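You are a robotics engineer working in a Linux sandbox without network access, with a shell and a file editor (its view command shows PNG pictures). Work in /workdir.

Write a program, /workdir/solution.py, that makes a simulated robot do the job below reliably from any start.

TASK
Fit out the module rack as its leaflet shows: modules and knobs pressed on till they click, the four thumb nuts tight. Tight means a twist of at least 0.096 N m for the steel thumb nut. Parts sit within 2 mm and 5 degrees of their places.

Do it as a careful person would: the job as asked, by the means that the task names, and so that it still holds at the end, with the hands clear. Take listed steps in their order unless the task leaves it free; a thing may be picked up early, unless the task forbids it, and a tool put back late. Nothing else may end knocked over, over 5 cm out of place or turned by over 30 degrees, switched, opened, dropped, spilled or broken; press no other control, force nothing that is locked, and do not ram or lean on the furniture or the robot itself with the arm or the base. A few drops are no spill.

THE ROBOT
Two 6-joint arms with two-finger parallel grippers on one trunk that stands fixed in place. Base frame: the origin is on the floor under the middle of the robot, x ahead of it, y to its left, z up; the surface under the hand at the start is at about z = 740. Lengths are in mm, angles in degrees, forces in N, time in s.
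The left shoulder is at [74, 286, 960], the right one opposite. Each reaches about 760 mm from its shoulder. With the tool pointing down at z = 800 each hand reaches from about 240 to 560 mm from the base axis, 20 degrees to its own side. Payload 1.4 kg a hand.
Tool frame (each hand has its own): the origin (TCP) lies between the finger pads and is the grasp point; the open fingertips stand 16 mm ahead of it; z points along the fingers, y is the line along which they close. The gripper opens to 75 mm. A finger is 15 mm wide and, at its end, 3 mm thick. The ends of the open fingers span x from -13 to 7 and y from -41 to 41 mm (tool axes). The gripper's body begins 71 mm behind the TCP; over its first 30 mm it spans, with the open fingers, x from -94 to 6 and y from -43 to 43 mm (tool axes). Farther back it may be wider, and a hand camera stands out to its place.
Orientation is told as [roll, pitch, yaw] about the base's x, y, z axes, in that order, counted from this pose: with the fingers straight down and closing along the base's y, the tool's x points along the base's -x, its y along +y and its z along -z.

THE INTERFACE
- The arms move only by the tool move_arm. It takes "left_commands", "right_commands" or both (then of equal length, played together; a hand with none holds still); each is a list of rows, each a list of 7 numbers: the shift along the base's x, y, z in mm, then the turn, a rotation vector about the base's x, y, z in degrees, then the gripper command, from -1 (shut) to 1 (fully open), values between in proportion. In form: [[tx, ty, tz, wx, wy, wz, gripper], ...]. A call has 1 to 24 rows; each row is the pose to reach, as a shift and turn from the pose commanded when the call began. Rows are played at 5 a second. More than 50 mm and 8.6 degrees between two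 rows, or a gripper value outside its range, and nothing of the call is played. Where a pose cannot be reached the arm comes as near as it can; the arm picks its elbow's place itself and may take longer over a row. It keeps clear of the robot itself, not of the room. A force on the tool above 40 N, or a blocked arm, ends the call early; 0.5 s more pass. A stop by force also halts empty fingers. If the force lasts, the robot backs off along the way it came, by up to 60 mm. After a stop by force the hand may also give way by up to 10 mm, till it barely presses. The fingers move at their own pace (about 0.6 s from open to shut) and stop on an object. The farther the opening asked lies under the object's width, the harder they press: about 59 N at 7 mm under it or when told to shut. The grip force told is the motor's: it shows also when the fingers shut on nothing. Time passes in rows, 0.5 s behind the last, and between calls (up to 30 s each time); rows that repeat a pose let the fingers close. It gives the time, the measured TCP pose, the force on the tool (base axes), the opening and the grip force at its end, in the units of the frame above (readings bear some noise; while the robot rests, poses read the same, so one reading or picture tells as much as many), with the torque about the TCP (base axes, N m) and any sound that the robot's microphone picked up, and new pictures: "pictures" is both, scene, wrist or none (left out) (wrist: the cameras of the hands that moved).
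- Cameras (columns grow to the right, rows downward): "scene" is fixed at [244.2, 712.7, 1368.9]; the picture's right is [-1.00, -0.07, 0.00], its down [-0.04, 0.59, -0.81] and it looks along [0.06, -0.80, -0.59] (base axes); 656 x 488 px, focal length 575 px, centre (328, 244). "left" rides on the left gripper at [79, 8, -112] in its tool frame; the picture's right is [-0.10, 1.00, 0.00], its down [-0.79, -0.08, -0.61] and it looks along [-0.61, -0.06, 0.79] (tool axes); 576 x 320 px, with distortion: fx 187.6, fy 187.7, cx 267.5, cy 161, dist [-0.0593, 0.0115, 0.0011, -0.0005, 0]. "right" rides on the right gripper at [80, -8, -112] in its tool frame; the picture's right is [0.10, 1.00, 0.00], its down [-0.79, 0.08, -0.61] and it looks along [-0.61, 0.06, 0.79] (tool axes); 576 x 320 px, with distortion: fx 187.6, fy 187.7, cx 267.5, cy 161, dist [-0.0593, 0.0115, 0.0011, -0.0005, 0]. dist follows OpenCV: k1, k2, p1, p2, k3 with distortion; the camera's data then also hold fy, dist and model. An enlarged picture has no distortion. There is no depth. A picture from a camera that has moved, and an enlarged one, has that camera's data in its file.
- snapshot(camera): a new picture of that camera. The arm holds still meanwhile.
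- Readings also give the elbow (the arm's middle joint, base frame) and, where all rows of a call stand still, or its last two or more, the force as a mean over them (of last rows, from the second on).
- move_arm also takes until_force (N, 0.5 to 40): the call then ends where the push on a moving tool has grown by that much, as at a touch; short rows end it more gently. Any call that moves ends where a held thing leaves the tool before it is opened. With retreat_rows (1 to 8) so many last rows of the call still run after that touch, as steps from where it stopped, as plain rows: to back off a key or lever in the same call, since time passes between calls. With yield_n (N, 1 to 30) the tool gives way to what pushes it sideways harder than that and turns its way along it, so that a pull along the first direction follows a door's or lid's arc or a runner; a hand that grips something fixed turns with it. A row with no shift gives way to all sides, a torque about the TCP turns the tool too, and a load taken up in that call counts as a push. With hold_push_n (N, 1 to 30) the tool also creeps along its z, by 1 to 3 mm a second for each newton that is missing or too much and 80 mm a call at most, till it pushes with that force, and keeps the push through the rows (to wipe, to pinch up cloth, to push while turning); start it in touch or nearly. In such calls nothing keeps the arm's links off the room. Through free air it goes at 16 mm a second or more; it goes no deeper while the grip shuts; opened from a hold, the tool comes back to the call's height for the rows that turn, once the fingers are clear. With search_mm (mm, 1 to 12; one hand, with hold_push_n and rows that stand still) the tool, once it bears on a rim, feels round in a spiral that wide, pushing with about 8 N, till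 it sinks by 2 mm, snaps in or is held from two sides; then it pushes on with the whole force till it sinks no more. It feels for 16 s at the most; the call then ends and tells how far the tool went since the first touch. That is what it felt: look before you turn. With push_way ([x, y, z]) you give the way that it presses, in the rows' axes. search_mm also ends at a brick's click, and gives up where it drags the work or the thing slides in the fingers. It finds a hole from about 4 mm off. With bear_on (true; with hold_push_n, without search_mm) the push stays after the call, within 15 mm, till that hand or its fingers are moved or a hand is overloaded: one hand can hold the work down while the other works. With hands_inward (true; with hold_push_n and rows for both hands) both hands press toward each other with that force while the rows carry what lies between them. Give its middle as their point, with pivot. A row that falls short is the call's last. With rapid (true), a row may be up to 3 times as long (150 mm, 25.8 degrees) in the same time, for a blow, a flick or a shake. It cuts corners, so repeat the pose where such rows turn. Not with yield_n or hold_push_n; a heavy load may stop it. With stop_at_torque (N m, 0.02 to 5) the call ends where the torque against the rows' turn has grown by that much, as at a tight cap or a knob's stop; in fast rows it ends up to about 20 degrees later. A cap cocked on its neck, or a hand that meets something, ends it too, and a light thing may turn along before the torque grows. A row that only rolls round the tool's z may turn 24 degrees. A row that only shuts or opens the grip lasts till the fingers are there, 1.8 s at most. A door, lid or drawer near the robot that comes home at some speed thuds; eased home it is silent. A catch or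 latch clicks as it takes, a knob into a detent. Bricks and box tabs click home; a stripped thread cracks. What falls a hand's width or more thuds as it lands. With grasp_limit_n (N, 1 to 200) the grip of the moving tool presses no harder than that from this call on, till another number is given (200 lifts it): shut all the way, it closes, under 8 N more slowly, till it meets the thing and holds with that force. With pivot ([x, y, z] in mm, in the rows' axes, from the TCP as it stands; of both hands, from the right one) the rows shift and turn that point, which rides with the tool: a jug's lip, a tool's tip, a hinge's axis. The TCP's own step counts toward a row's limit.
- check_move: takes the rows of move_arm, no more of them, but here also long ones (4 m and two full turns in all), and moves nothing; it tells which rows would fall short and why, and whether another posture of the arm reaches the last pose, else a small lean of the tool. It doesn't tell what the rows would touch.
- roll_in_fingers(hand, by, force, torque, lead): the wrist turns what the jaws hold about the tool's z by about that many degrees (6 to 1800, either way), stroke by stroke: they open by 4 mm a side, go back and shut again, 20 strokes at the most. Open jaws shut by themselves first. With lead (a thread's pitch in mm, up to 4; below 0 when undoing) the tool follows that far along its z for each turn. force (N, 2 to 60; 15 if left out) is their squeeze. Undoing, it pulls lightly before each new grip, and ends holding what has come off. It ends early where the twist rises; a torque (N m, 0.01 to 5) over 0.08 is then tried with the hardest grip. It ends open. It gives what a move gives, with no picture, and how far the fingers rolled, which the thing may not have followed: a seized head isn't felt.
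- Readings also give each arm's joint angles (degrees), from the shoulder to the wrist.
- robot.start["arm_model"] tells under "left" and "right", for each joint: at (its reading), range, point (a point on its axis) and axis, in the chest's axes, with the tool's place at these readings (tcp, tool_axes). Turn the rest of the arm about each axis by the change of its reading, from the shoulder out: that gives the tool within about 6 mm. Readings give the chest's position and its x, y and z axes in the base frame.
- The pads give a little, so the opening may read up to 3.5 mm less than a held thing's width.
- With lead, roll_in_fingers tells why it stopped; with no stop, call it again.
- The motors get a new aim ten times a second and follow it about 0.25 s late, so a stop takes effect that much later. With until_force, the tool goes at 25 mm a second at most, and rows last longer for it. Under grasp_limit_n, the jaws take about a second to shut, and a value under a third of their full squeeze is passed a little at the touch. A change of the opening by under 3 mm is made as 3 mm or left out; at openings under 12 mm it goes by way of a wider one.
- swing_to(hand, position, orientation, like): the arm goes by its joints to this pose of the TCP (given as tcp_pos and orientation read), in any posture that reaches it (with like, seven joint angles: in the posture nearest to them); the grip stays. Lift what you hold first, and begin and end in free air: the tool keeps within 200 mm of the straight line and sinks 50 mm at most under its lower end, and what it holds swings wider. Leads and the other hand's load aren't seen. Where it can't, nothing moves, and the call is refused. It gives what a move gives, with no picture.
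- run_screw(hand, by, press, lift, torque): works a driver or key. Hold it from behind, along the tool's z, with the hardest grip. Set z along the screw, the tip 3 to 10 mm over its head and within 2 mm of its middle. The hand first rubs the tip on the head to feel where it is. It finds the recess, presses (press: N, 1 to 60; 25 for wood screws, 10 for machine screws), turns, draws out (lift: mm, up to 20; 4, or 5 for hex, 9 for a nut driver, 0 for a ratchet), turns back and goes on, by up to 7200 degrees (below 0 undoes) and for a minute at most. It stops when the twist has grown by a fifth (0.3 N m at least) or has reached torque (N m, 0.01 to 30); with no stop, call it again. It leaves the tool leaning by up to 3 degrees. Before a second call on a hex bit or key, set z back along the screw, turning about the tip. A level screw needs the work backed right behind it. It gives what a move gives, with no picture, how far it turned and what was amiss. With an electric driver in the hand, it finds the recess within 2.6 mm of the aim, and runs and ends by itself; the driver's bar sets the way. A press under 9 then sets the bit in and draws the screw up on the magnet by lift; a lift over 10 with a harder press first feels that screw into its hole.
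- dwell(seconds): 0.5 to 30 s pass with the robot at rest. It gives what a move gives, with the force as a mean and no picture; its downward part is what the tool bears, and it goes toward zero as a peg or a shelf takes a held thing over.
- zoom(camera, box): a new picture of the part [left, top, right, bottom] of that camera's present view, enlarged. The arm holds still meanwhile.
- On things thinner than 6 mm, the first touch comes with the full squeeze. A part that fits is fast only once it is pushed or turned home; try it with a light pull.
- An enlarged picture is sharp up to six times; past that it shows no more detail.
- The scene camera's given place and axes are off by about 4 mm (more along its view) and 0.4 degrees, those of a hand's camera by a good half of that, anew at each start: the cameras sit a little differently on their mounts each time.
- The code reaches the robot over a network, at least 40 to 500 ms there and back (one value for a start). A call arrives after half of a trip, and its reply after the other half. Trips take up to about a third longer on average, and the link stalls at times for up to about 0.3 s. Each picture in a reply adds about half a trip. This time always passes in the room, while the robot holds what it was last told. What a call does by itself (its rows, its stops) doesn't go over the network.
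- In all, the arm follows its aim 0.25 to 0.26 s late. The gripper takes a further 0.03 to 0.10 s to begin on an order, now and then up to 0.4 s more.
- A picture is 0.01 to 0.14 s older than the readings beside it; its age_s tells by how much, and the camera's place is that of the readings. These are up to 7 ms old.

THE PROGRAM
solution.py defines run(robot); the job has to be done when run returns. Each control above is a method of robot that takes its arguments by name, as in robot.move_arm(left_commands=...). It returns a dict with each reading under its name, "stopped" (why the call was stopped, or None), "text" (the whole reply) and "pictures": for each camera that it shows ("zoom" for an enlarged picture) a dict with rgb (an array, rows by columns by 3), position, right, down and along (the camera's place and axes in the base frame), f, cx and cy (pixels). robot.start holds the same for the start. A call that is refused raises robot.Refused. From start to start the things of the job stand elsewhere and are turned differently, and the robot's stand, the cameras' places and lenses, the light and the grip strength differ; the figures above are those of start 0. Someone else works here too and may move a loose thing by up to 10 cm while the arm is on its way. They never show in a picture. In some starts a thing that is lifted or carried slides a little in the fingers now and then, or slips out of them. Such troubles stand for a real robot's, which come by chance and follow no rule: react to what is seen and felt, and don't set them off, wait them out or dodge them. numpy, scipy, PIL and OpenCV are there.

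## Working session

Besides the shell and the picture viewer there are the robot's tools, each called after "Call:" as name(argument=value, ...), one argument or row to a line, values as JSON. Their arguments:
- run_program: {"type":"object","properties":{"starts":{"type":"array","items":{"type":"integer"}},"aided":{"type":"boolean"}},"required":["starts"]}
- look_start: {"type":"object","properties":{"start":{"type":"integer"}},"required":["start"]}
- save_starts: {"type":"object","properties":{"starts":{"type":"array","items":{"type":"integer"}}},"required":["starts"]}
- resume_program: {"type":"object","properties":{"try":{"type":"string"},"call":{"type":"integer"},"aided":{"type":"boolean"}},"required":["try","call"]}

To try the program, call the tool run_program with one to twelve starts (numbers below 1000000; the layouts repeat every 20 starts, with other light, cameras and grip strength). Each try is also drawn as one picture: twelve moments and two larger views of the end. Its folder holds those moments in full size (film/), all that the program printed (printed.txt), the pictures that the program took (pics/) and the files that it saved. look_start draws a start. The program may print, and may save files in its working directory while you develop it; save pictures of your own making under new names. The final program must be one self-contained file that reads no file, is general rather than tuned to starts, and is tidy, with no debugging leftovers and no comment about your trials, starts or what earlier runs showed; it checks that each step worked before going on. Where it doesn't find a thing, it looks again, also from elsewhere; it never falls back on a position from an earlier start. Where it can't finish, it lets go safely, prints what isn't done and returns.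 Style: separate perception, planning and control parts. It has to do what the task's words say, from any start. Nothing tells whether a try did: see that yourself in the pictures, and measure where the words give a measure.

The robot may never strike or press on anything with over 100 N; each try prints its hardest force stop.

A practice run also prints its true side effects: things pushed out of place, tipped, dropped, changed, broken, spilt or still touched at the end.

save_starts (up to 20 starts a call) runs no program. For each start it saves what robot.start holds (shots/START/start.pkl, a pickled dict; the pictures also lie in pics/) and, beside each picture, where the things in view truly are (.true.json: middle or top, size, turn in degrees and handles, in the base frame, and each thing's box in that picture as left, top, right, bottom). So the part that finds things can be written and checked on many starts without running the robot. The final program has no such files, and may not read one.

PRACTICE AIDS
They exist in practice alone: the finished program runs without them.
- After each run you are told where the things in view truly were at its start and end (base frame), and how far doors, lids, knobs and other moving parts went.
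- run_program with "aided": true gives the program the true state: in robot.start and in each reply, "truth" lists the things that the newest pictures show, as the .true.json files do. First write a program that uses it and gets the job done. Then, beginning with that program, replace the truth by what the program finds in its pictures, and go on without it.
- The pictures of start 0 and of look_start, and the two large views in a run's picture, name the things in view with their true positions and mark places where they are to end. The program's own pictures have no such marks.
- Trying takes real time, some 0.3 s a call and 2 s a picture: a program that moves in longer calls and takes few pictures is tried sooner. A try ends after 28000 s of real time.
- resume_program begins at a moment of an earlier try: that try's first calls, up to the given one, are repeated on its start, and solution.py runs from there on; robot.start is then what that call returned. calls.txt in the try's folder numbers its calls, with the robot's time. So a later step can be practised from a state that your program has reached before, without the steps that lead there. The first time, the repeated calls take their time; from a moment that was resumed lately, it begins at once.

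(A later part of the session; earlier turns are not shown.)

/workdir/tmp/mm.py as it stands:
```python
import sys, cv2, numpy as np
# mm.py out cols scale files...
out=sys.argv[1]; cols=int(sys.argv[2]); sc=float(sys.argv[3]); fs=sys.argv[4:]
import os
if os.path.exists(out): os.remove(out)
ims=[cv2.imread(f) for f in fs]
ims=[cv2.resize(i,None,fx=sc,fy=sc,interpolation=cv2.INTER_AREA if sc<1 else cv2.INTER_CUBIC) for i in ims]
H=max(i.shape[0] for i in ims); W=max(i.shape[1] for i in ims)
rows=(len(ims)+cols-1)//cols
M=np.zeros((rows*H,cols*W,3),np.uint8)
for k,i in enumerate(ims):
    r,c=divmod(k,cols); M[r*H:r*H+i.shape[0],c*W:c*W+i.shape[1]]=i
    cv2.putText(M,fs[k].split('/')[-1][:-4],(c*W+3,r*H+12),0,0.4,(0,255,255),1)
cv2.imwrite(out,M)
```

```bash
cd /workdir; r=runs/028_start112; q=runs/028_start130; python3 tmp/mm.py tmp/a.png 2 1 $r/o0279.jpg $r/o0281.jpg $r/o0286.jpg $r/o0288.jpg $q/o0163.jpg $q/o0168.jpg $q/o0341.jpg $q/o1132.jpg; grep -n "green module" $r/trace.txt | awk -F'[][]' '$2>=277 && $2<=365' | cut -c1-130 | head -20
```

```text
381:[279]     verdict [-136.   21.   30.] 35 n1 green module a87 0.43 0.00
387:[281]     verdict [-126.   24.   22.] 25 n1 green module a87 0.34 0.01
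389:[286]     verdict [-126.   24.   22.] 25 n2 green module a87 0.35 0.02
391:[288]     verdict [-126.   24.   22.] 25 n3 green module a85 0.35 0.01
392:[288]  examined green module REFUTED [-125.6   24.    22.3]
444:[309]     verdict [-122.  -25.   30.] 35 n1 green module a86 0.24 0.00
446:[311]     verdict [-140.   29.   30.] 40 n1 green module a88 0.45 0.05
482:[313]     verdict [-120.   24.   21.] 25 n1 green module a88 0.39 0.00
484:[316]     verdict [-120.   24.   21.] 25 n2 green module a83 0.36 0.03
486:[321]     verdict [-120.   24.   21.] 25 n3 green module a83 0.36 0.00
488:[324]     verdict [-120.   24.   21.] 25 n3 green module a83 0.36 0.00
489:[324]  examined green module REFUTED [-120.1   23.9   20.8]
490:[324]     verdict [-122.  -25.   30.] 35 n1 green module a86 0.24 0.00
492:[327]     verdict [-133.   32.   30.] 40 n1 green module a89 0.27 0.03
494:[329]     verdict [-136.   43.   30.] 35 n1 green module a90 0.32 0.01
496:[331]     verdict [-141.   17.   30.] 40 n1 green module a87 0.46 0.01
523:[333]     verdict [-121.   25.   21.] 25 n1 green module a87 0.41 0.02
525:[335]     verdict [-121.   25.   21.] 25 n2 green module a88 0.31 0.00
527:[340]     verdict [-121.   25.   21.] 25 n3 green module a87 0.29 0.01
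528:[340]  examined green module REFUTED [-121.1   24.7   21.4]
```

View /workdir/tmp/a.png

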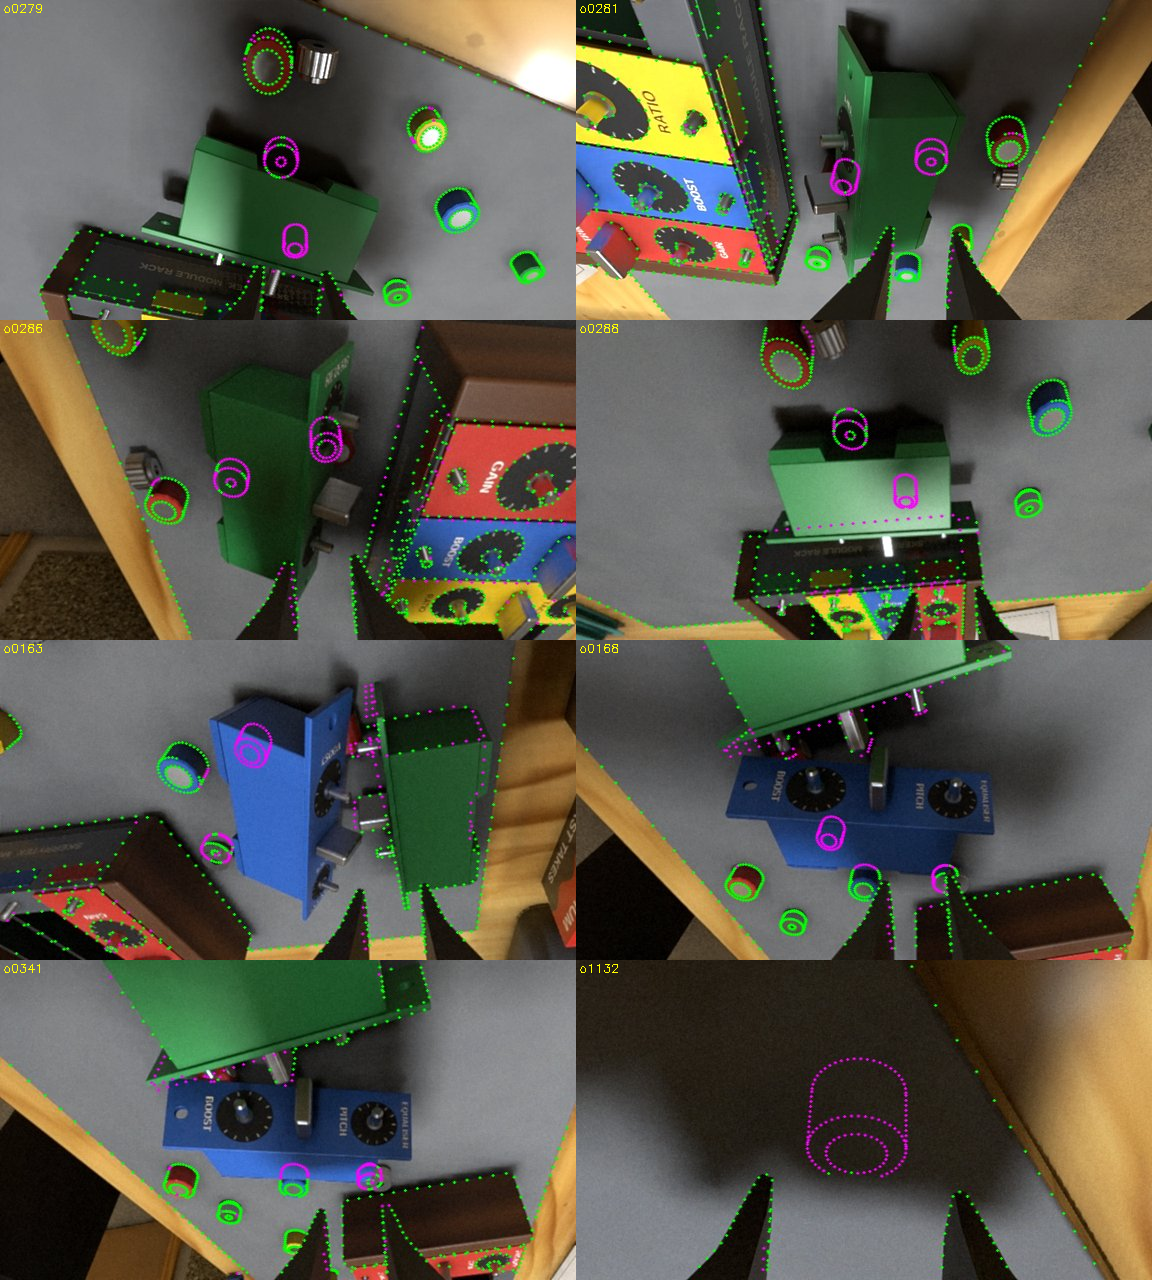

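```bash
cd /workdir && wc -l src/*.py && cat build.sh && cat tmp/dev.py
```

```text
   182 src/p0_geom.py
   206 src/p1_shape.py
   215 src/p2_view.py
   296 src/p3_world.py
   251 src/p4_find.py
   190 src/p5_terrain.py
   389 src/p6_plan.py
   209 src/p7_arm.py
   304 src/p8_scout.py
   499 src/p9_job.py
  2741 total
#!/bin/bash
# build.sh [dev files...] : concatenates the parts (and dev files) into solution.py
cd /workdir; cat src/p[0-9]*.py "$@" > solution.py; python3 -c "import solution" && wc -l solution.py


# ---- development harness ----
import pickle, time, traceback, builtins
np.set_printoptions(precision=1, suppress=True, linewidth=200)
D6 = np.array([1, 1, 1, 57.3, 57.3, 57.3])
SPY = []; JOB = []
def log(*a):
    with open('trace.txt', 'a') as f: builtins.print('[%d]' % (len(SPY[0].log) - 1), *[('%.2f' % x if isinstance(x, (float, np.floating)) else x) for x in a], file=f)
class Abort(BaseException): pass
LIMITS = dict(setbacks=7, clock=3400)
def print(*a):
    log('PRINT', *a); builtins.print('[%d]' % (len(SPY[0].log) - 1), *a); LIMITS['setbacks'] -= 1
class Spy:
    def __init__(s, robot):
        s._r = robot; s.start = robot.start; s.Refused = robot.Refused; s.log = [('start', {}, s.strip(robot.start), None)]; SPY[:] = [s]; s.clock = 0
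    def strip(s, r):
        d = {k: v for k, v in r.items() if k not in ('pictures', 'text')}
        d['pictures'] = {c: {k: v for k, v in p.items() if k != 'rgb'} for c, p in r.get('pictures', {}).items()}
        return d
    def __getattr__(s, name):
        def call(**kw):
            if LIMITS['setbacks'] < 0 or s.clock > LIMITS['clock']: raise Abort()
            r = getattr(s._r, name)(**kw); s.log.append((name, kw, s.strip(r), {})); s.clock = r.get('clock', s.clock)
            if name != 'zoom' and name != 'snapshot' and extras(r): log('    !', extras(r))
            return r
        return call
    def save(s): pickle.dump(s.log, open('log.pkl', 'wb'))
def extras(r):
    usual = ('tcp_pos','orientation','contact_force','moment','opening','grip_force','joint angles','elbow','chest','clock','text','truth','pictures','allow a turn','mean force','stops so far','stopped in row')
    return {k: v for k, v in r.items() if v is not None and not any(u in k for u in usual)}
def status(arm):
    r = arm.reply; h = arm.hand
    return f"F{np.array(r[h+'_contact_force'])} Mz {r[h+'_moment'][2]} op {r[h+'_opening']}"
def overlay(world, p, name):
    solids = world.solids() + [p.hand]; E = Edges(p, solids, range(len(solids))).search(3)
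    im = np.ascontiguousarray(np.clip(p.image[:, :, ::-1] * 1.3, 0, 255).astype(np.uint8)); miss, w, _ = E.compare([T for _, T in solids], 1.0)
    for px, ww in zip(E.pixels, w): cv2.circle(im, tuple(int(v) for v in np.round(px * 16)), 14, (0, 255, 0) if ww > .4 else (255, 0, 255), -1, cv2.LINE_AA, 4)
    cv2.imwrite(name, im, [cv2.IMWRITE_JPEG_QUALITY, 85])
def short(t): return ''.join(w[0] for w in str(t).split()) if t.kind not in ('rack','board') else t.kind[0].upper()
def inrack(world, p): return carry(inverse(world.pose(world.rack)), p)
def tilt_of(T): return 'a%.0f' % (np.arccos(np.clip(T[2, 2], -1, 1)) / DEG)
def hpose(T): return 'yaw%.0f tilt%.0f roll%.0f' % (np.arctan2(-T[0, 1], T[1, 1]) / DEG, np.arcsin(-T[2, 0]) / DEG, np.arcsin(T[2, 1]) / DEG)
def dump(world):
    for t in world.parts:
        if t.found: log('PART', str(t).replace(' ', '_'), inrack(world, world.middle(t)), tilt_of(world.pose(t)), t.score, 'sure' * t.sure, 'fitted' * t.fitted)
def wrap(cls, name, after=None, before=None):
    old = getattr(cls, name) if cls else globals()[name]
    def new(*a, **k):
        t0 = time.process_time(); m = before(*a, **k) if before else None
        r = old(*a, **k)
        if after: after(r, m, time.process_time() - t0, *a, **k)
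        return r
    setattr(cls, name, new) if cls else globals().__setitem__(name, new)
def _saw(sc, m, cpu, w, picture, hand, opening):
    held = w.held(hand)
    log('    see', hand[0], 'f%.0f' % picture.f, 'cam', twist_to(m[0], picture.T) * D6, ' '.join(short(t) + '%.2f' % v for t, v in sc.items()), *(['held', twist_to(m[1], held.local) * D6] if held else []))
    overlay(w, picture, 'o%04d.jpg' % (len(SPY[0].log) - 1))
wrap(World, 'observe', _saw, lambda w, p, h, o: (w.camera(h), w.held(h).local if w.held(h) else None))
wrap(Verdict, '__init__', lambda r, m, cpu, v, w, things, place, pics, span: v.score and log('    verdict', inrack(w, place).round(), span, 'n%d' % len(v.views), v.thing, tilt_of(v.fit.T), v.score, v.lead))
wrap(None, 'find_rack', lambda r, m, cpu, w, p, near=None: log('  find_rack', near is not None, *([r.score, r.T[:3, 3]] if r else []), 'cpu', cpu))
wrap(None, 'find_held', lambda r, m, cpu, w, t, p: log('    find_held', *([r.score, twist_to(w.pose(t), r.T) * D6] if r else [])))
wrap(Scout, 'prepare', lambda r, m, cpu, s, scene: log('PREPARED', SPY[0].clock, 'cpu', cpu, s.world.site[:3, 3]))
wrap(Scout, 'search', lambda r, m, cpu, s, wanted, *a: (log('SEARCHED', len(wanted), SPY[0].clock, 'cpu', cpu), len(wanted) > 4 and dump(s.world)))
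wrap(Scout, 'examine', lambda r, m, cpu, s, t: log(' examined', t, *([inrack(s.world, s.world.middle(t)), tilt_of(s.world.pose(t)), t.score] if t.found else ['REFUTED', m])), lambda s, t: inrack(s.world, s.world.middle(t)))
def _plan(mv, m, cpu, p, *a):
    if mv is None: return log(' PLAN none', p.thing, 'cpu', cpu)
    log(' PLAN', p.thing, 'final' if mv.final else 'via', 'cost %.1f/%.1f' % (mv.cost, mv.grasp.cost), mv.grasp.hand, 'w%.0f/%.0f' % (mv.grasp.width, mv.grasp.opening), hpose(mv.grasp.tool), '->', inrack(p.world, mv.target[:3, 3]).round(), tilt_of(mv.target), hpose(mv.target @ inverse(mv.grasp.held)), 'cpu %.0f' % cpu)
wrap(Planner, 'next_move', _plan); wrap(Planner, 'aside', _plan); wrap(Planner, 'as_taken', _plan)
wrap(None, 'plan_snatch', lambda g, m, cpu, w, t, *a: (g or cpu > 0.2) and log(' SNATCH', t, *a, *([g.hand, 'cost', g.cost, 'w%.0f/%.0f' % (g.width, g.opening), hpose(g.tool)] if g else [None])))
wrap(None, 'plan_strokes', lambda r, m, cpu, *a: log(' STROKES', *([r[0], len(r[1]), hpose(r[1][0]), hpose(r[1][-1])] if r else [None])))
wrap(Arm, 'go', lambda r, m, cpu, arm, T, *a, **k: log('   go', twist_to(T, arm.pose) * D6))
wrap(Arm, 'dip', lambda r, m, cpu, arm, T, rise, depth: log('   dip', twist_to(T, arm.pose) * D6, *(['gap', MOUNT[0].gap()] if MOUNT else []), status(arm)))
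wrap(Arm, 'press', lambda r, m, cpu, arm, T, point, *force: log('   press', force, twist_to(T, arm.pose) * D6, *(['gap', MOUNT[0].gap()] if MOUNT else []), status(arm)))
wrap(Arm, 'work_fingers', lambda r, m, cpu, arm, *a: log('   fingers', status(arm), 'moved', (arm.pose - m)[:3, 3]), lambda arm, *a: arm.pose)
wrap(Arm, 'follow', lambda r, m, cpu, arm, path, wait=0, free=True, **k: k.get('rapid') and not free and log('   stroke', status(arm), 'lag', twist_to(arm.errors.tool(path[-1], 0.), arm.pose) * D6))
wrap(Finisher, 'height', lambda r, m, cpu, f, arm, t, *a: log('   height', r))
wrap(Tightening, 'pull_tight', lambda r, m, cpu, t: log('   TIGHT', r))
wrap(World, 'felt', lambda r, m, cpu, w, t, b, gap: log('   felt', gap))
MOUNT = []
wrap(Mounting, 'carry_out', lambda r, m, cpu, mo: (MOUNT.clear(), log(' MOUNTED', mo.thing, r, SPY[0].clock)), lambda mo: MOUNT.__setitem__(slice(None), [mo]))
wrap(Handler, 'pick', lambda r, m, cpu, h, t, g: log(' PICKED', t, twist_to(g.held, t.local) * D6, SPY[0].clock), lambda *a: MOUNT.clear())
wrap(Handler, 'set_down', lambda r, m, cpu, h, arm, t, T: log(' SET', t, SPY[0].clock), lambda *a: MOUNT.clear())
wrap(Job, 'fit', lambda r, m, cpu, j, *item: (log('FIT', *item, r, SPY[0].clock, 'cpu', cpu), SPY[0].save()))
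_run = run
def run(robot):
    spy = Spy(robot)
    try: _run(spy)
    except Abort: log('ABORT'); builtins.print('ABORT')
    except Exception: log(traceback.format_exc()); builtins.print(traceback.format_exc())
    finally: spy.save(); log('END', spy.clock, 'cpu', time.process_time())
```

```bash
cd /workdir && cat src/p0_geom.py src/p1_shape.py
```

```text
"""Fits out the module rack as its leaflet shows.

Sections: geometry and kinematics, shapes of the things, perception, planning, control, and the job.
Lengths are in mm and angles in radians, unless a name or a comment says degrees. A pose is a 4 x 4 matrix.
"""
import contextlib
import copy
import functools
import itertools
from collections import namedtuple

import cv2
import numpy as np
from scipy.spatial.transform import Rotation

# ======================================================================================================
# Geometry and kinematics
# ======================================================================================================

DEG = np.pi / 180
EX, EY, EZ = np.eye(3)
HANDS = ("left", "right")
SIDE = {"left": 1.0, "right": -1.0}


def rot(vector):
    return cv2.Rodrigues(np.asarray(vector, float))[0]


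def rotvec(matrix):
    return Rotation.from_matrix(matrix).as_rotvec()


def unit(v):
    return v / (np.linalg.norm(v, axis=-1, keepdims=True) + 1e-12)


def pose(p=(0, 0, 0), R=np.eye(3)):
    T = np.eye(4)
    T[:3, :3], T[:3, 3] = R, p
    return T


def inverse(T):
    return pose(-T[:3, :3].T @ T[:3, 3], T[:3, :3].T)


def carry(T, points):
    return np.asarray(points, float) @ T[:3, :3].T + T[:3, 3]


def carry_all(poses, points):
    return points @ poses[:, :3, :3].transpose(0, 2, 1) + poses[:, None, :3, 3]


def poses_of(points, axes):
    poses = np.tile(np.eye(4), (len(axes), 1, 1))
    poses[:, :3, :3], poses[:, :3, 3] = axes, points
    return poses


def shifted(T, shift):
    """A pose, or a stack of them, moved without turning."""
    T = T.copy()
    T[..., :3, 3] += shift
    return T


def nudged(T, twist):
    """The pose shifted by twist[:3] and turned about its own origin by twist[3:], both in the outer axes."""
    return pose(T[:3, 3] + twist[:3], rot(twist[3:]) @ T[:3, :3])


def twist_to(A, B):
    return np.r_[B[:3, 3] - A[:3, 3], rotvec(B[:3, :3] @ A[:3, :3].T)]


def skew(v):
    return np.array([[0, -v[2], v[1]], [v[2], 0, -v[0]], [-v[1], v[0], 0]])


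def lever(offset):
    """Turns a twist about one point into the same twist about a point that lies offset from it."""
    M = np.eye(6)
    M[:3, 3:] = -skew(offset)
    return M


def angle_between(a, b):
    return np.arccos(np.clip(unit(a) @ unit(b), -1, 1))


def turn_onto(a, b):
    """The shortest turn that takes direction a to direction b."""
    axis = np.cross(a, b)
    if np.linalg.norm(axis) < 1e-9:
        axis = np.cross(a, EX if abs(unit(a)[0]) < 0.9 else EY)
    return rot(unit(axis) * angle_between(a, b))


def wrapped(angle):
    return (angle + np.pi) % (2 * np.pi) - np.pi


def rots(axis, angles):
    """Turns about one coordinate axis (0, 1 or 2), for an array of angles."""
    angles = np.asarray(angles, float)
    i, j = (axis + 1) % 3, (axis + 2) % 3
    R = np.zeros(angles.shape + (3, 3))
    R[..., axis, axis] = 1
    R[..., i, i] = R[..., j, j] = np.cos(angles)
    R[..., j, i] = np.sin(angles)
    R[..., i, j] = -R[..., j, i]
    return R


TOOL_DOWN = np.diag([-1.0, 1.0, -1.0])
TOOL_ON_WRIST = np.array([[0, 0, 1.0], [0, 1, 0], [-1, 0, 0]])
TCP_FROM_WRIST = np.array([44.0, 0.0, 166.3])
SHOULDER_OUT, SHOULDER_Z, UPPER_ARM, FOREARM, FOREARM_RISE, WRIST = 20.0, 960.0, 264.0, 245.0, 60.0, 74.0
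# The joint ranges, less a reserve; the elbow is kept short of full stretch.
JOINT_LOW = np.array([-140, -84, -66, -86, -84, -115]) * DEG
JOINT_HIGH = np.array([140, 114, 82, 86.5, 84, 115]) * DEG


def tool_axes(yaw, tilt):
    """Tool axes with a level closing line. A positive tilt lowers the camera's side of the hand."""
    return rots(2, yaw) @ rots(1, -np.asarray(tilt, float)) @ TOOL_DOWN


def arm_base(hand):
    return np.array([60.0, 300.0 * SIDE[hand], 0.0])


def joint_frames(hand, q):
    """A point on each joint's axis, the axes, and the tool's pose."""
    turn = rots(2, q[0])
    upper, fore, wrist = (turn @ rots(1, a) for a in np.cumsum(q[1:4]))
    hand_axes = wrist @ rots(2, q[4])
    R = hand_axes @ rots(0, q[5]) @ TOOL_ON_WRIST
    foot = arm_base(hand) + SHOULDER_Z * EZ
    shoulder = foot + SHOULDER_OUT * turn[:, 0]
    elbow = shoulder + UPPER_ARM * upper[:, 2]
    fore_end = elbow + fore @ [FOREARM, 0, FOREARM_RISE]
    centre = fore_end + WRIST * wrist[:, 0]
    points = np.array([foot, shoulder, elbow, fore_end, centre, centre])
    axes = np.array([EZ, turn[:, 1], turn[:, 1], turn[:, 1], wrist[:, 2], hand_axes[:, 0]])
    return points, axes, pose(centre + R @ TCP_FROM_WRIST, R)


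def forward(hand, q):
    return joint_frames(hand, q)[2]


def jacobian(hand, q):
    points, axes, T = joint_frames(hand, q)
    return np.hstack([np.cross(axes, T[:3, 3] - points), axes]).T


def joints_for(hand, T):
    """Joint angles for one tool pose or a stack of them; NaN where the arm is too short."""
    R = T[..., :3, :3]
    centre = T[..., :3, 3] - R @ TCP_FROM_WRIST - arm_base(hand)
    q0 = np.arctan2(centre[..., 1], centre[..., 0])
    M = rots(2, -q0) @ R @ TOOL_ON_WRIST.T
    pitch = np.arctan2(-M[..., 2, 0], M[..., 0, 0])
    pitch = np.where(pitch < -np.pi / 2, pitch + 2 * np.pi, pitch)
    out = np.hypot(centre[..., 0], centre[..., 1]) - WRIST * np.cos(pitch) - SHOULDER_OUT
    up = centre[..., 2] + WRIST * np.sin(pitch) - SHOULDER_Z
    lower = np.hypot(FOREARM, FOREARM_RISE)
    cosine = (out ** 2 + up ** 2 - UPPER_ARM ** 2 - lower ** 2) / (2 * UPPER_ARM * lower)
    bend = np.arccos(np.where(np.abs(cosine) <= 1, cosine, np.nan))
    q1 = np.arctan2(out, up) - np.arctan2(lower * np.sin(bend), UPPER_ARM + lower * np.cos(bend))
    q2 = bend + np.arctan2(FOREARM_RISE, FOREARM) - np.pi / 2
    return np.stack([q0, q1, q2, pitch - q1 - q2, np.arcsin(np.clip(M[..., 1, 0], -1, 1)),
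                     np.arctan2(-M[..., 1, 2], M[..., 1, 1])], -1)


def joint_room(q):
    """How far the nearest joint is from its end; negative out of reach."""
    return np.nan_to_num(np.minimum(q - JOINT_LOW, JOINT_HIGH - q).min(-1), nan=-1.0)


# ======================================================================================================
# Shapes of the things
# ======================================================================================================

MATERIALS = ("any", "red", "blue", "yellow", "green", "brown", "wood", "grey", "dark", "steel")
MATERIAL = {name: k for k, name in enumerate(MATERIALS)}


class Shape:
    """A union of six-sided blocks and upright cylinders, with the edges by which it is found in a picture."""

    def __init__(self):
        self.planes, self.block_material, self.corners = [], [], []
        self.cylinders, self.cylinder_material = [], []
        self.lines, self.rings, self.flanks = [], [], []

    def block(self, bottom, top, material, edges="all", fillet=0.0):
        """A block between two rectangles, each given as (x0, x1, y0, y1, z)."""
        v = np.array([[r[i], r[j], r[4]] for r in (bottom, top) for i, j in ((0, 2), (1, 2), (1, 3), (0, 3))], float)
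        faces = [(3, 2, 1, 0), (4, 5, 6, 7)] + [(i, (i + 1) % 4, (i + 1) % 4 + 4, i + 4) for i in range(4)]
        normals = unit(np.array([np.cross(v[f[2]] - v[f[0]], v[f[3]] - v[f[1]]) for f in faces]))
        self.planes.append(np.c_[normals, [n @ v[f[0]] for n, f in zip(normals, faces)]])
        self.block_material.append(MATERIAL[material])
        self.corners.append(v)
        wanted = {"all": range(6), "none": [], "top": [1], "front": [5]}[edges]
        for a, b in itertools.combinations(range(6), 2):
            shared = sorted(set(faces[a]) & set(faces[b]))
            if len(shared) == 2 and (a in wanted or b in wanted):
                self.lines.append(np.r_[v[shared[0]], v[shared[1]], normals[a], normals[b], fillet])
        return self

    def box(self, x, y, z, material, edges="all", fillet=0.0):
        x, y = sorted(x), sorted(y)
        return self.block((*x, *y, z[0]), (*x, *y, z[1]), material, edges, fillet)

    def cylinder(self, x, y, radius, z, material, edges=("top", "flank", "bottom")):
        self.cylinders.append((x, y, radius, z[0], z[1]))
        self.cylinder_material.append(MATERIAL[material])
        self.rings += [(x, y, radius, height) for name, height in zip(("bottom", "top"), z) if name in edges]
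        if "flank" in edges:
            self.flanks.append((x, y, radius, z[0], z[1]))
        return self

    def add(self, other, shift):
        """Takes in the blocks of a finished shape, moved by a shift."""
        self.planes += [np.c_[planes[:, :3], planes[:, 3] + planes[:, :3] @ shift] for planes in other.planes]
        self.corners += [corners + shift for corners in other.corners]
        self.block_material += other.block_material
        self.lines += list(other.lines + np.r_[shift, shift, np.zeros(7)])
        return self

    def done(self, spacing=6.0):
        self.planes = np.array(self.planes).reshape(-1, 6, 4)
        self.cylinders = np.array(self.cylinders, float).reshape(-1, 5)
        self.lines = np.array(self.lines).reshape(-1, 13)
        self.materials = np.array(self.block_material + self.cylinder_material)
        self.skin = self.surface(spacing)
        self.low, self.high = self.skin.min(0), self.skin.max(0)
        self.middle = (self.low + self.high) / 2
        self.radius = np.linalg.norm(self.skin - self.middle, axis=1).max() + 0.5
        return self

    def surface(self, spacing):
        """Points on the faces of all the solids."""
        def steps(length):
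            return np.linspace(0, 1, 1 + int(np.ceil(length / spacing + 1e-9)))

        points = []
        for v in self.corners:
            v = v[[0, 1, 3, 2, 4, 5, 7, 6]].reshape(2, 2, 2, 3)
            grid = np.stack(np.meshgrid(*(steps(np.linalg.norm(np.diff(v, axis=k), axis=3).max()) for k in range(3))), -1)
            grid = grid[(grid % 1 == 0).any(-1)]
            points.append(np.einsum("in,jn,kn,ijkc->nc", *(np.array([1 - u, u]) for u in grid.T), v))
        for x, y, radius, z0, z1 in self.cylinders:
            rings = [(radius, z) for z in z0 + (z1 - z0) * steps(z1 - z0)]
            for r, z in rings + [(r, z) for r in radius * steps(radius)[:-1] for z in (z0, z1)]:
                angles = 2 * np.pi * steps(4 * np.pi * r)[1:]
                points.append(np.c_[x + r * np.cos(angles), y + r * np.sin(angles), z + 0 * angles])
        return np.vstack(points)

    def hits(self, origin, rays):
        """For unit rays from one point: the distance to the first hit, and that solid's number."""
        with np.errstate(divide="ignore", invalid="ignore"):
            rate = (rays @ self.planes[:, :, :3].reshape(-1, 3).T).reshape(len(rays), len(self.planes), 6)
            t = (self.planes[:, :, 3] - self.planes[:, :, :3] @ origin) / rate
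            enter, leave = np.where(rate < 0, t, -np.inf).max(2), np.where(rate >= 0, t, np.inf).min(2)
            x, y, radius, z0, z1 = self.cylinders.T
            a = rays[:, :1] ** 2 + rays[:, 1:2] ** 2
            b = rays[:, :1] * (origin[0] - x) + rays[:, 1:2] * (origin[1] - y)
            root = np.sqrt(b * b - a * ((origin[0] - x) ** 2 + (origin[1] - y) ** 2 - radius ** 2))
            t0, t1 = (z0 - origin[2]) / rays[:, 2:], (z1 - origin[2]) / rays[:, 2:]
            enter = np.hstack([enter, np.maximum((-b - root) / a, np.minimum(t0, t1))])
            leave = np.hstack([leave, np.minimum((-b + root) / a, np.maximum(t0, t1))])
            enter = np.where((enter <= leave) & (enter > 0), enter, np.inf)
        return enter.min(1), enter.argmin(1)

    def edge_points(self, eye, spacing):
        """Points on the edges that face the eye, their tangents, and the step from a sharp edge to its fillet."""
        points, tangents, steps = [np.zeros((0, 3))], [np.zeros((0, 3))], [np.zeros((0, 3))]
        for line in self.lines:
            a, b, n1, n2, fillet = line[:3], line[3:6], line[6:9], line[9:12], line[12]
            facing, length = (int(n1 @ (eye - a) > 0) + int(n2 @ (eye - a) > 0)), np.linalg.norm(b - a)
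            count = int(length / spacing)
            if facing == 0 or count == 0 or (facing == 2 and fillet > 0):
                continue
            p = a + np.outer((np.arange(count) + 0.5) / count, b - a)
            outward = unit(np.cross(b - a, eye - a))
            outward *= np.sign(outward @ (n1 + n2))
            points.append(p)
            tangents.append(np.tile((b - a) / length, (count, 1)))
            steps.append(np.tile(fillet * (outward - n1 - n2), (count, 1)))
        for x, y, radius, z in self.rings:
            angles = np.linspace(0, 2 * np.pi, max(8, int(9 * radius / spacing)), endpoint=False)
            outward = np.c_[np.cos(angles), np.sin(angles), 0 * angles]
            points.append([x, y, z] + radius * outward)
            tangents.append(outward @ skew(EZ).T)
            steps.append(0 * outward)
        for x, y, radius, z0, z1 in self.flanks:
            count = max(1, int(1.4 * (z1 - z0) / spacing))
            heights = z0 + (z1 - z0) * (np.arange(count) + 0.5) / count
            toward = np.arctan2(eye[1] - y, eye[0] - x)
            half = np.arccos(min(1.0, radius / np.hypot(eye[0] - x, eye[1] - y)))
            for a in (toward - half, toward + half):
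                points.append([x + radius * np.cos(a), y + radius * np.sin(a), 0] + np.outer(heights, EZ))
                tangents.append(np.tile(EZ, (count, 1)))
                steps.append(np.zeros((count, 3)))
        return np.vstack(points), np.vstack(tangents), np.vstack(steps)


TABLE_Z, BOARD_Z = 740.0, 750.0
COLOURS = ("red", "blue", "yellow", "green")
SLOT_Y = dict(zip(COLOURS, (63.0, 21.0, -21.0, -63.0)))
SEAT_Z, STUD_TOP = 12.7, 74.0                                      # in the rack, above the board
PANEL_Z, SHAFT_TOP, HOLE_X, HANDLE_X = 53.0, 66.5, -60.0, 7.0      # in a module, from the middle of its underside
KNOB_Z, SHAFT_X = 54.8, {"large": -26.0, "small": 46.0}
RADIUS = {"large": 10.6, "small": 7.75, "nut": 9.15}
HEIGHT = {"large": 17.3, "small": 17.3, "nut": 12.8}
BOARD_HALF = np.array([164.4, 319.3])
# Cross-sections of a finger from its root to its tip: x0, x1, y0, y1 (outward from the pad) and z.
FINGER = np.array([[-90, 5.2, 4.35, 26.8, -65], [-54, 5.3, 2.3, 21.8, -45], [-34, 5.4, 0.5, 12.9, -25],
                   [-21.4, 5.3, -0.25, 6.7, -8], [-13.5, 5.4, -0.3, 5, 4], [-6, 5.7, 0.2, 2.5, 15]])
FINGERTIP_Z, FINGERTIP_HALF, GRIP_POINT = 16.0, 6.2, np.array([-1.0, 0.0, 11.0])       # in the tool frame


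def module_shape(colour):
    shape = Shape().box((-67.8, 67.8), (-20.1, 20.1), (50.1, PANEL_Z), colour)
    shape.box((-49.75, 49.75), (-18.6, 18.6), (6.1, 50.1), colour)
    for k in (-1, 1):
        shape.block((*sorted((21 * k, 48 * k)), -16.8, 16.8, 0), (*sorted((19 * k, 49.75 * k)), -18.6, 18.6, 6.1), colour)
    shape.box((HANDLE_X - 3.9, HANDLE_X + 3.9), (-12.9, 12.9), (PANEL_Z, 72.9), "steel", fillet=1.5)
    print_z = (PANEL_Z - 0.1, PANEL_Z + 0.03)
    shape.cylinder(HOLE_X, 0, 3.35, print_z, "any", ["top"])
    for x, dial in ((SHAFT_X["large"], 15.45), (SHAFT_X["small"], 13.45)):
        shape.cylinder(x, 0, dial, print_z, "dark", ["top"])
        shape.cylinder(x, 0, 4.6, (PANEL_Z, KNOB_Z), "steel", ["top"])
        shape.cylinder(x, 0, 3.0, (KNOB_Z, 65.3), "steel", ["top", "flank"])
    return shape.done()


def rack_shape():
    shape = Shape().box((-50.9, 50.9), (-84, 84), (0, 10), "grey", "none")
    for k in (-1, 1):
        shape.box((-70.9, 70.9), (84 * k, 98 * k), (4.8, 65.4), "brown", fillet=2)
        shape.box((50.9 * k, 68.8 * k), (-84, 84), (0, 62), "grey")
    for y in (-42, 0, 42):
        shape.box((-50.9, 50.9), (y - 1.5, y + 1.5), (0, 58), "grey", "top")
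    for colour, y in SLOT_Y.items():
        shape.cylinder(HOLE_X, y, 2.2, (62, STUD_TOP), "steel", ["top", "flank"])
        shape.box((-69.2, -68.8), (y - 16.1, y + 16.1), (44, 58), colour, "front")
        shape.box((-18, 18), (y - 11.8, y + 11.8), (10, 16.8), "green", "top")
    return shape.done()


def knob_shape(size, colour):
    radius, height = RADIUS[size], HEIGHT[size]
    shape = Shape().cylinder(0, 0, radius, (0, height - 1.25), colour)
    shape.cylinder(0, 0, radius - 1.25, (height - 1.25, height - 0.1), colour, [])
    shape.cylinder(0, 0, 0.615 * radius, (height - 0.1, height), "steel", ["top"])
    return shape.cylinder(0, 0, 3.2, (-0.03, 0), "dark", ["bottom"]).done()


def nut_shape():
    shape = Shape().cylinder(0, 0, RADIUS["nut"], (3.6, HEIGHT["nut"]), "steel")
    shape.cylinder(0, 0, 6.6, (0, 3.6), "steel", ["flank", "bottom"])
    return shape.cylinder(0, 0, 2.5, (-0.03, HEIGHT["nut"] + 0.03), "any", ["top", "bottom"]).done()


def board_shape():
    x, y = np.outer(BOARD_HALF, [-1, 1])
    shape = Shape().box(x, y, (-0.1, 0), "grey", "top").box(x, y, (-10, -0.1), "any", "none")
    return shape.box((-200, 220), (-345, 345), (-40, -10), "wood", "none").done()


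def finger_blocks(shape, opening, sides=(-1, 1), sections=slice(None)):
    for k in sides:
        cuts = [(x0, x1, *sorted((k * (opening / 2 + y0), k * (opening / 2 + y1))), z)
                for x0, x1, y0, y1, z in FINGER[sections]]
        for root, tip in zip(cuts, cuts[1:]):
            shape.block(root, tip, "dark", "all" if root[4] > -30 else "none", fillet=1e-3)
    return shape


def hand_shape(opening):
    """The gripper as its own camera sees it."""
    return finger_blocks(Shape(), opening).box((-94, 12), (-46, 46), (-101, -66), "dark", "none").done()
```

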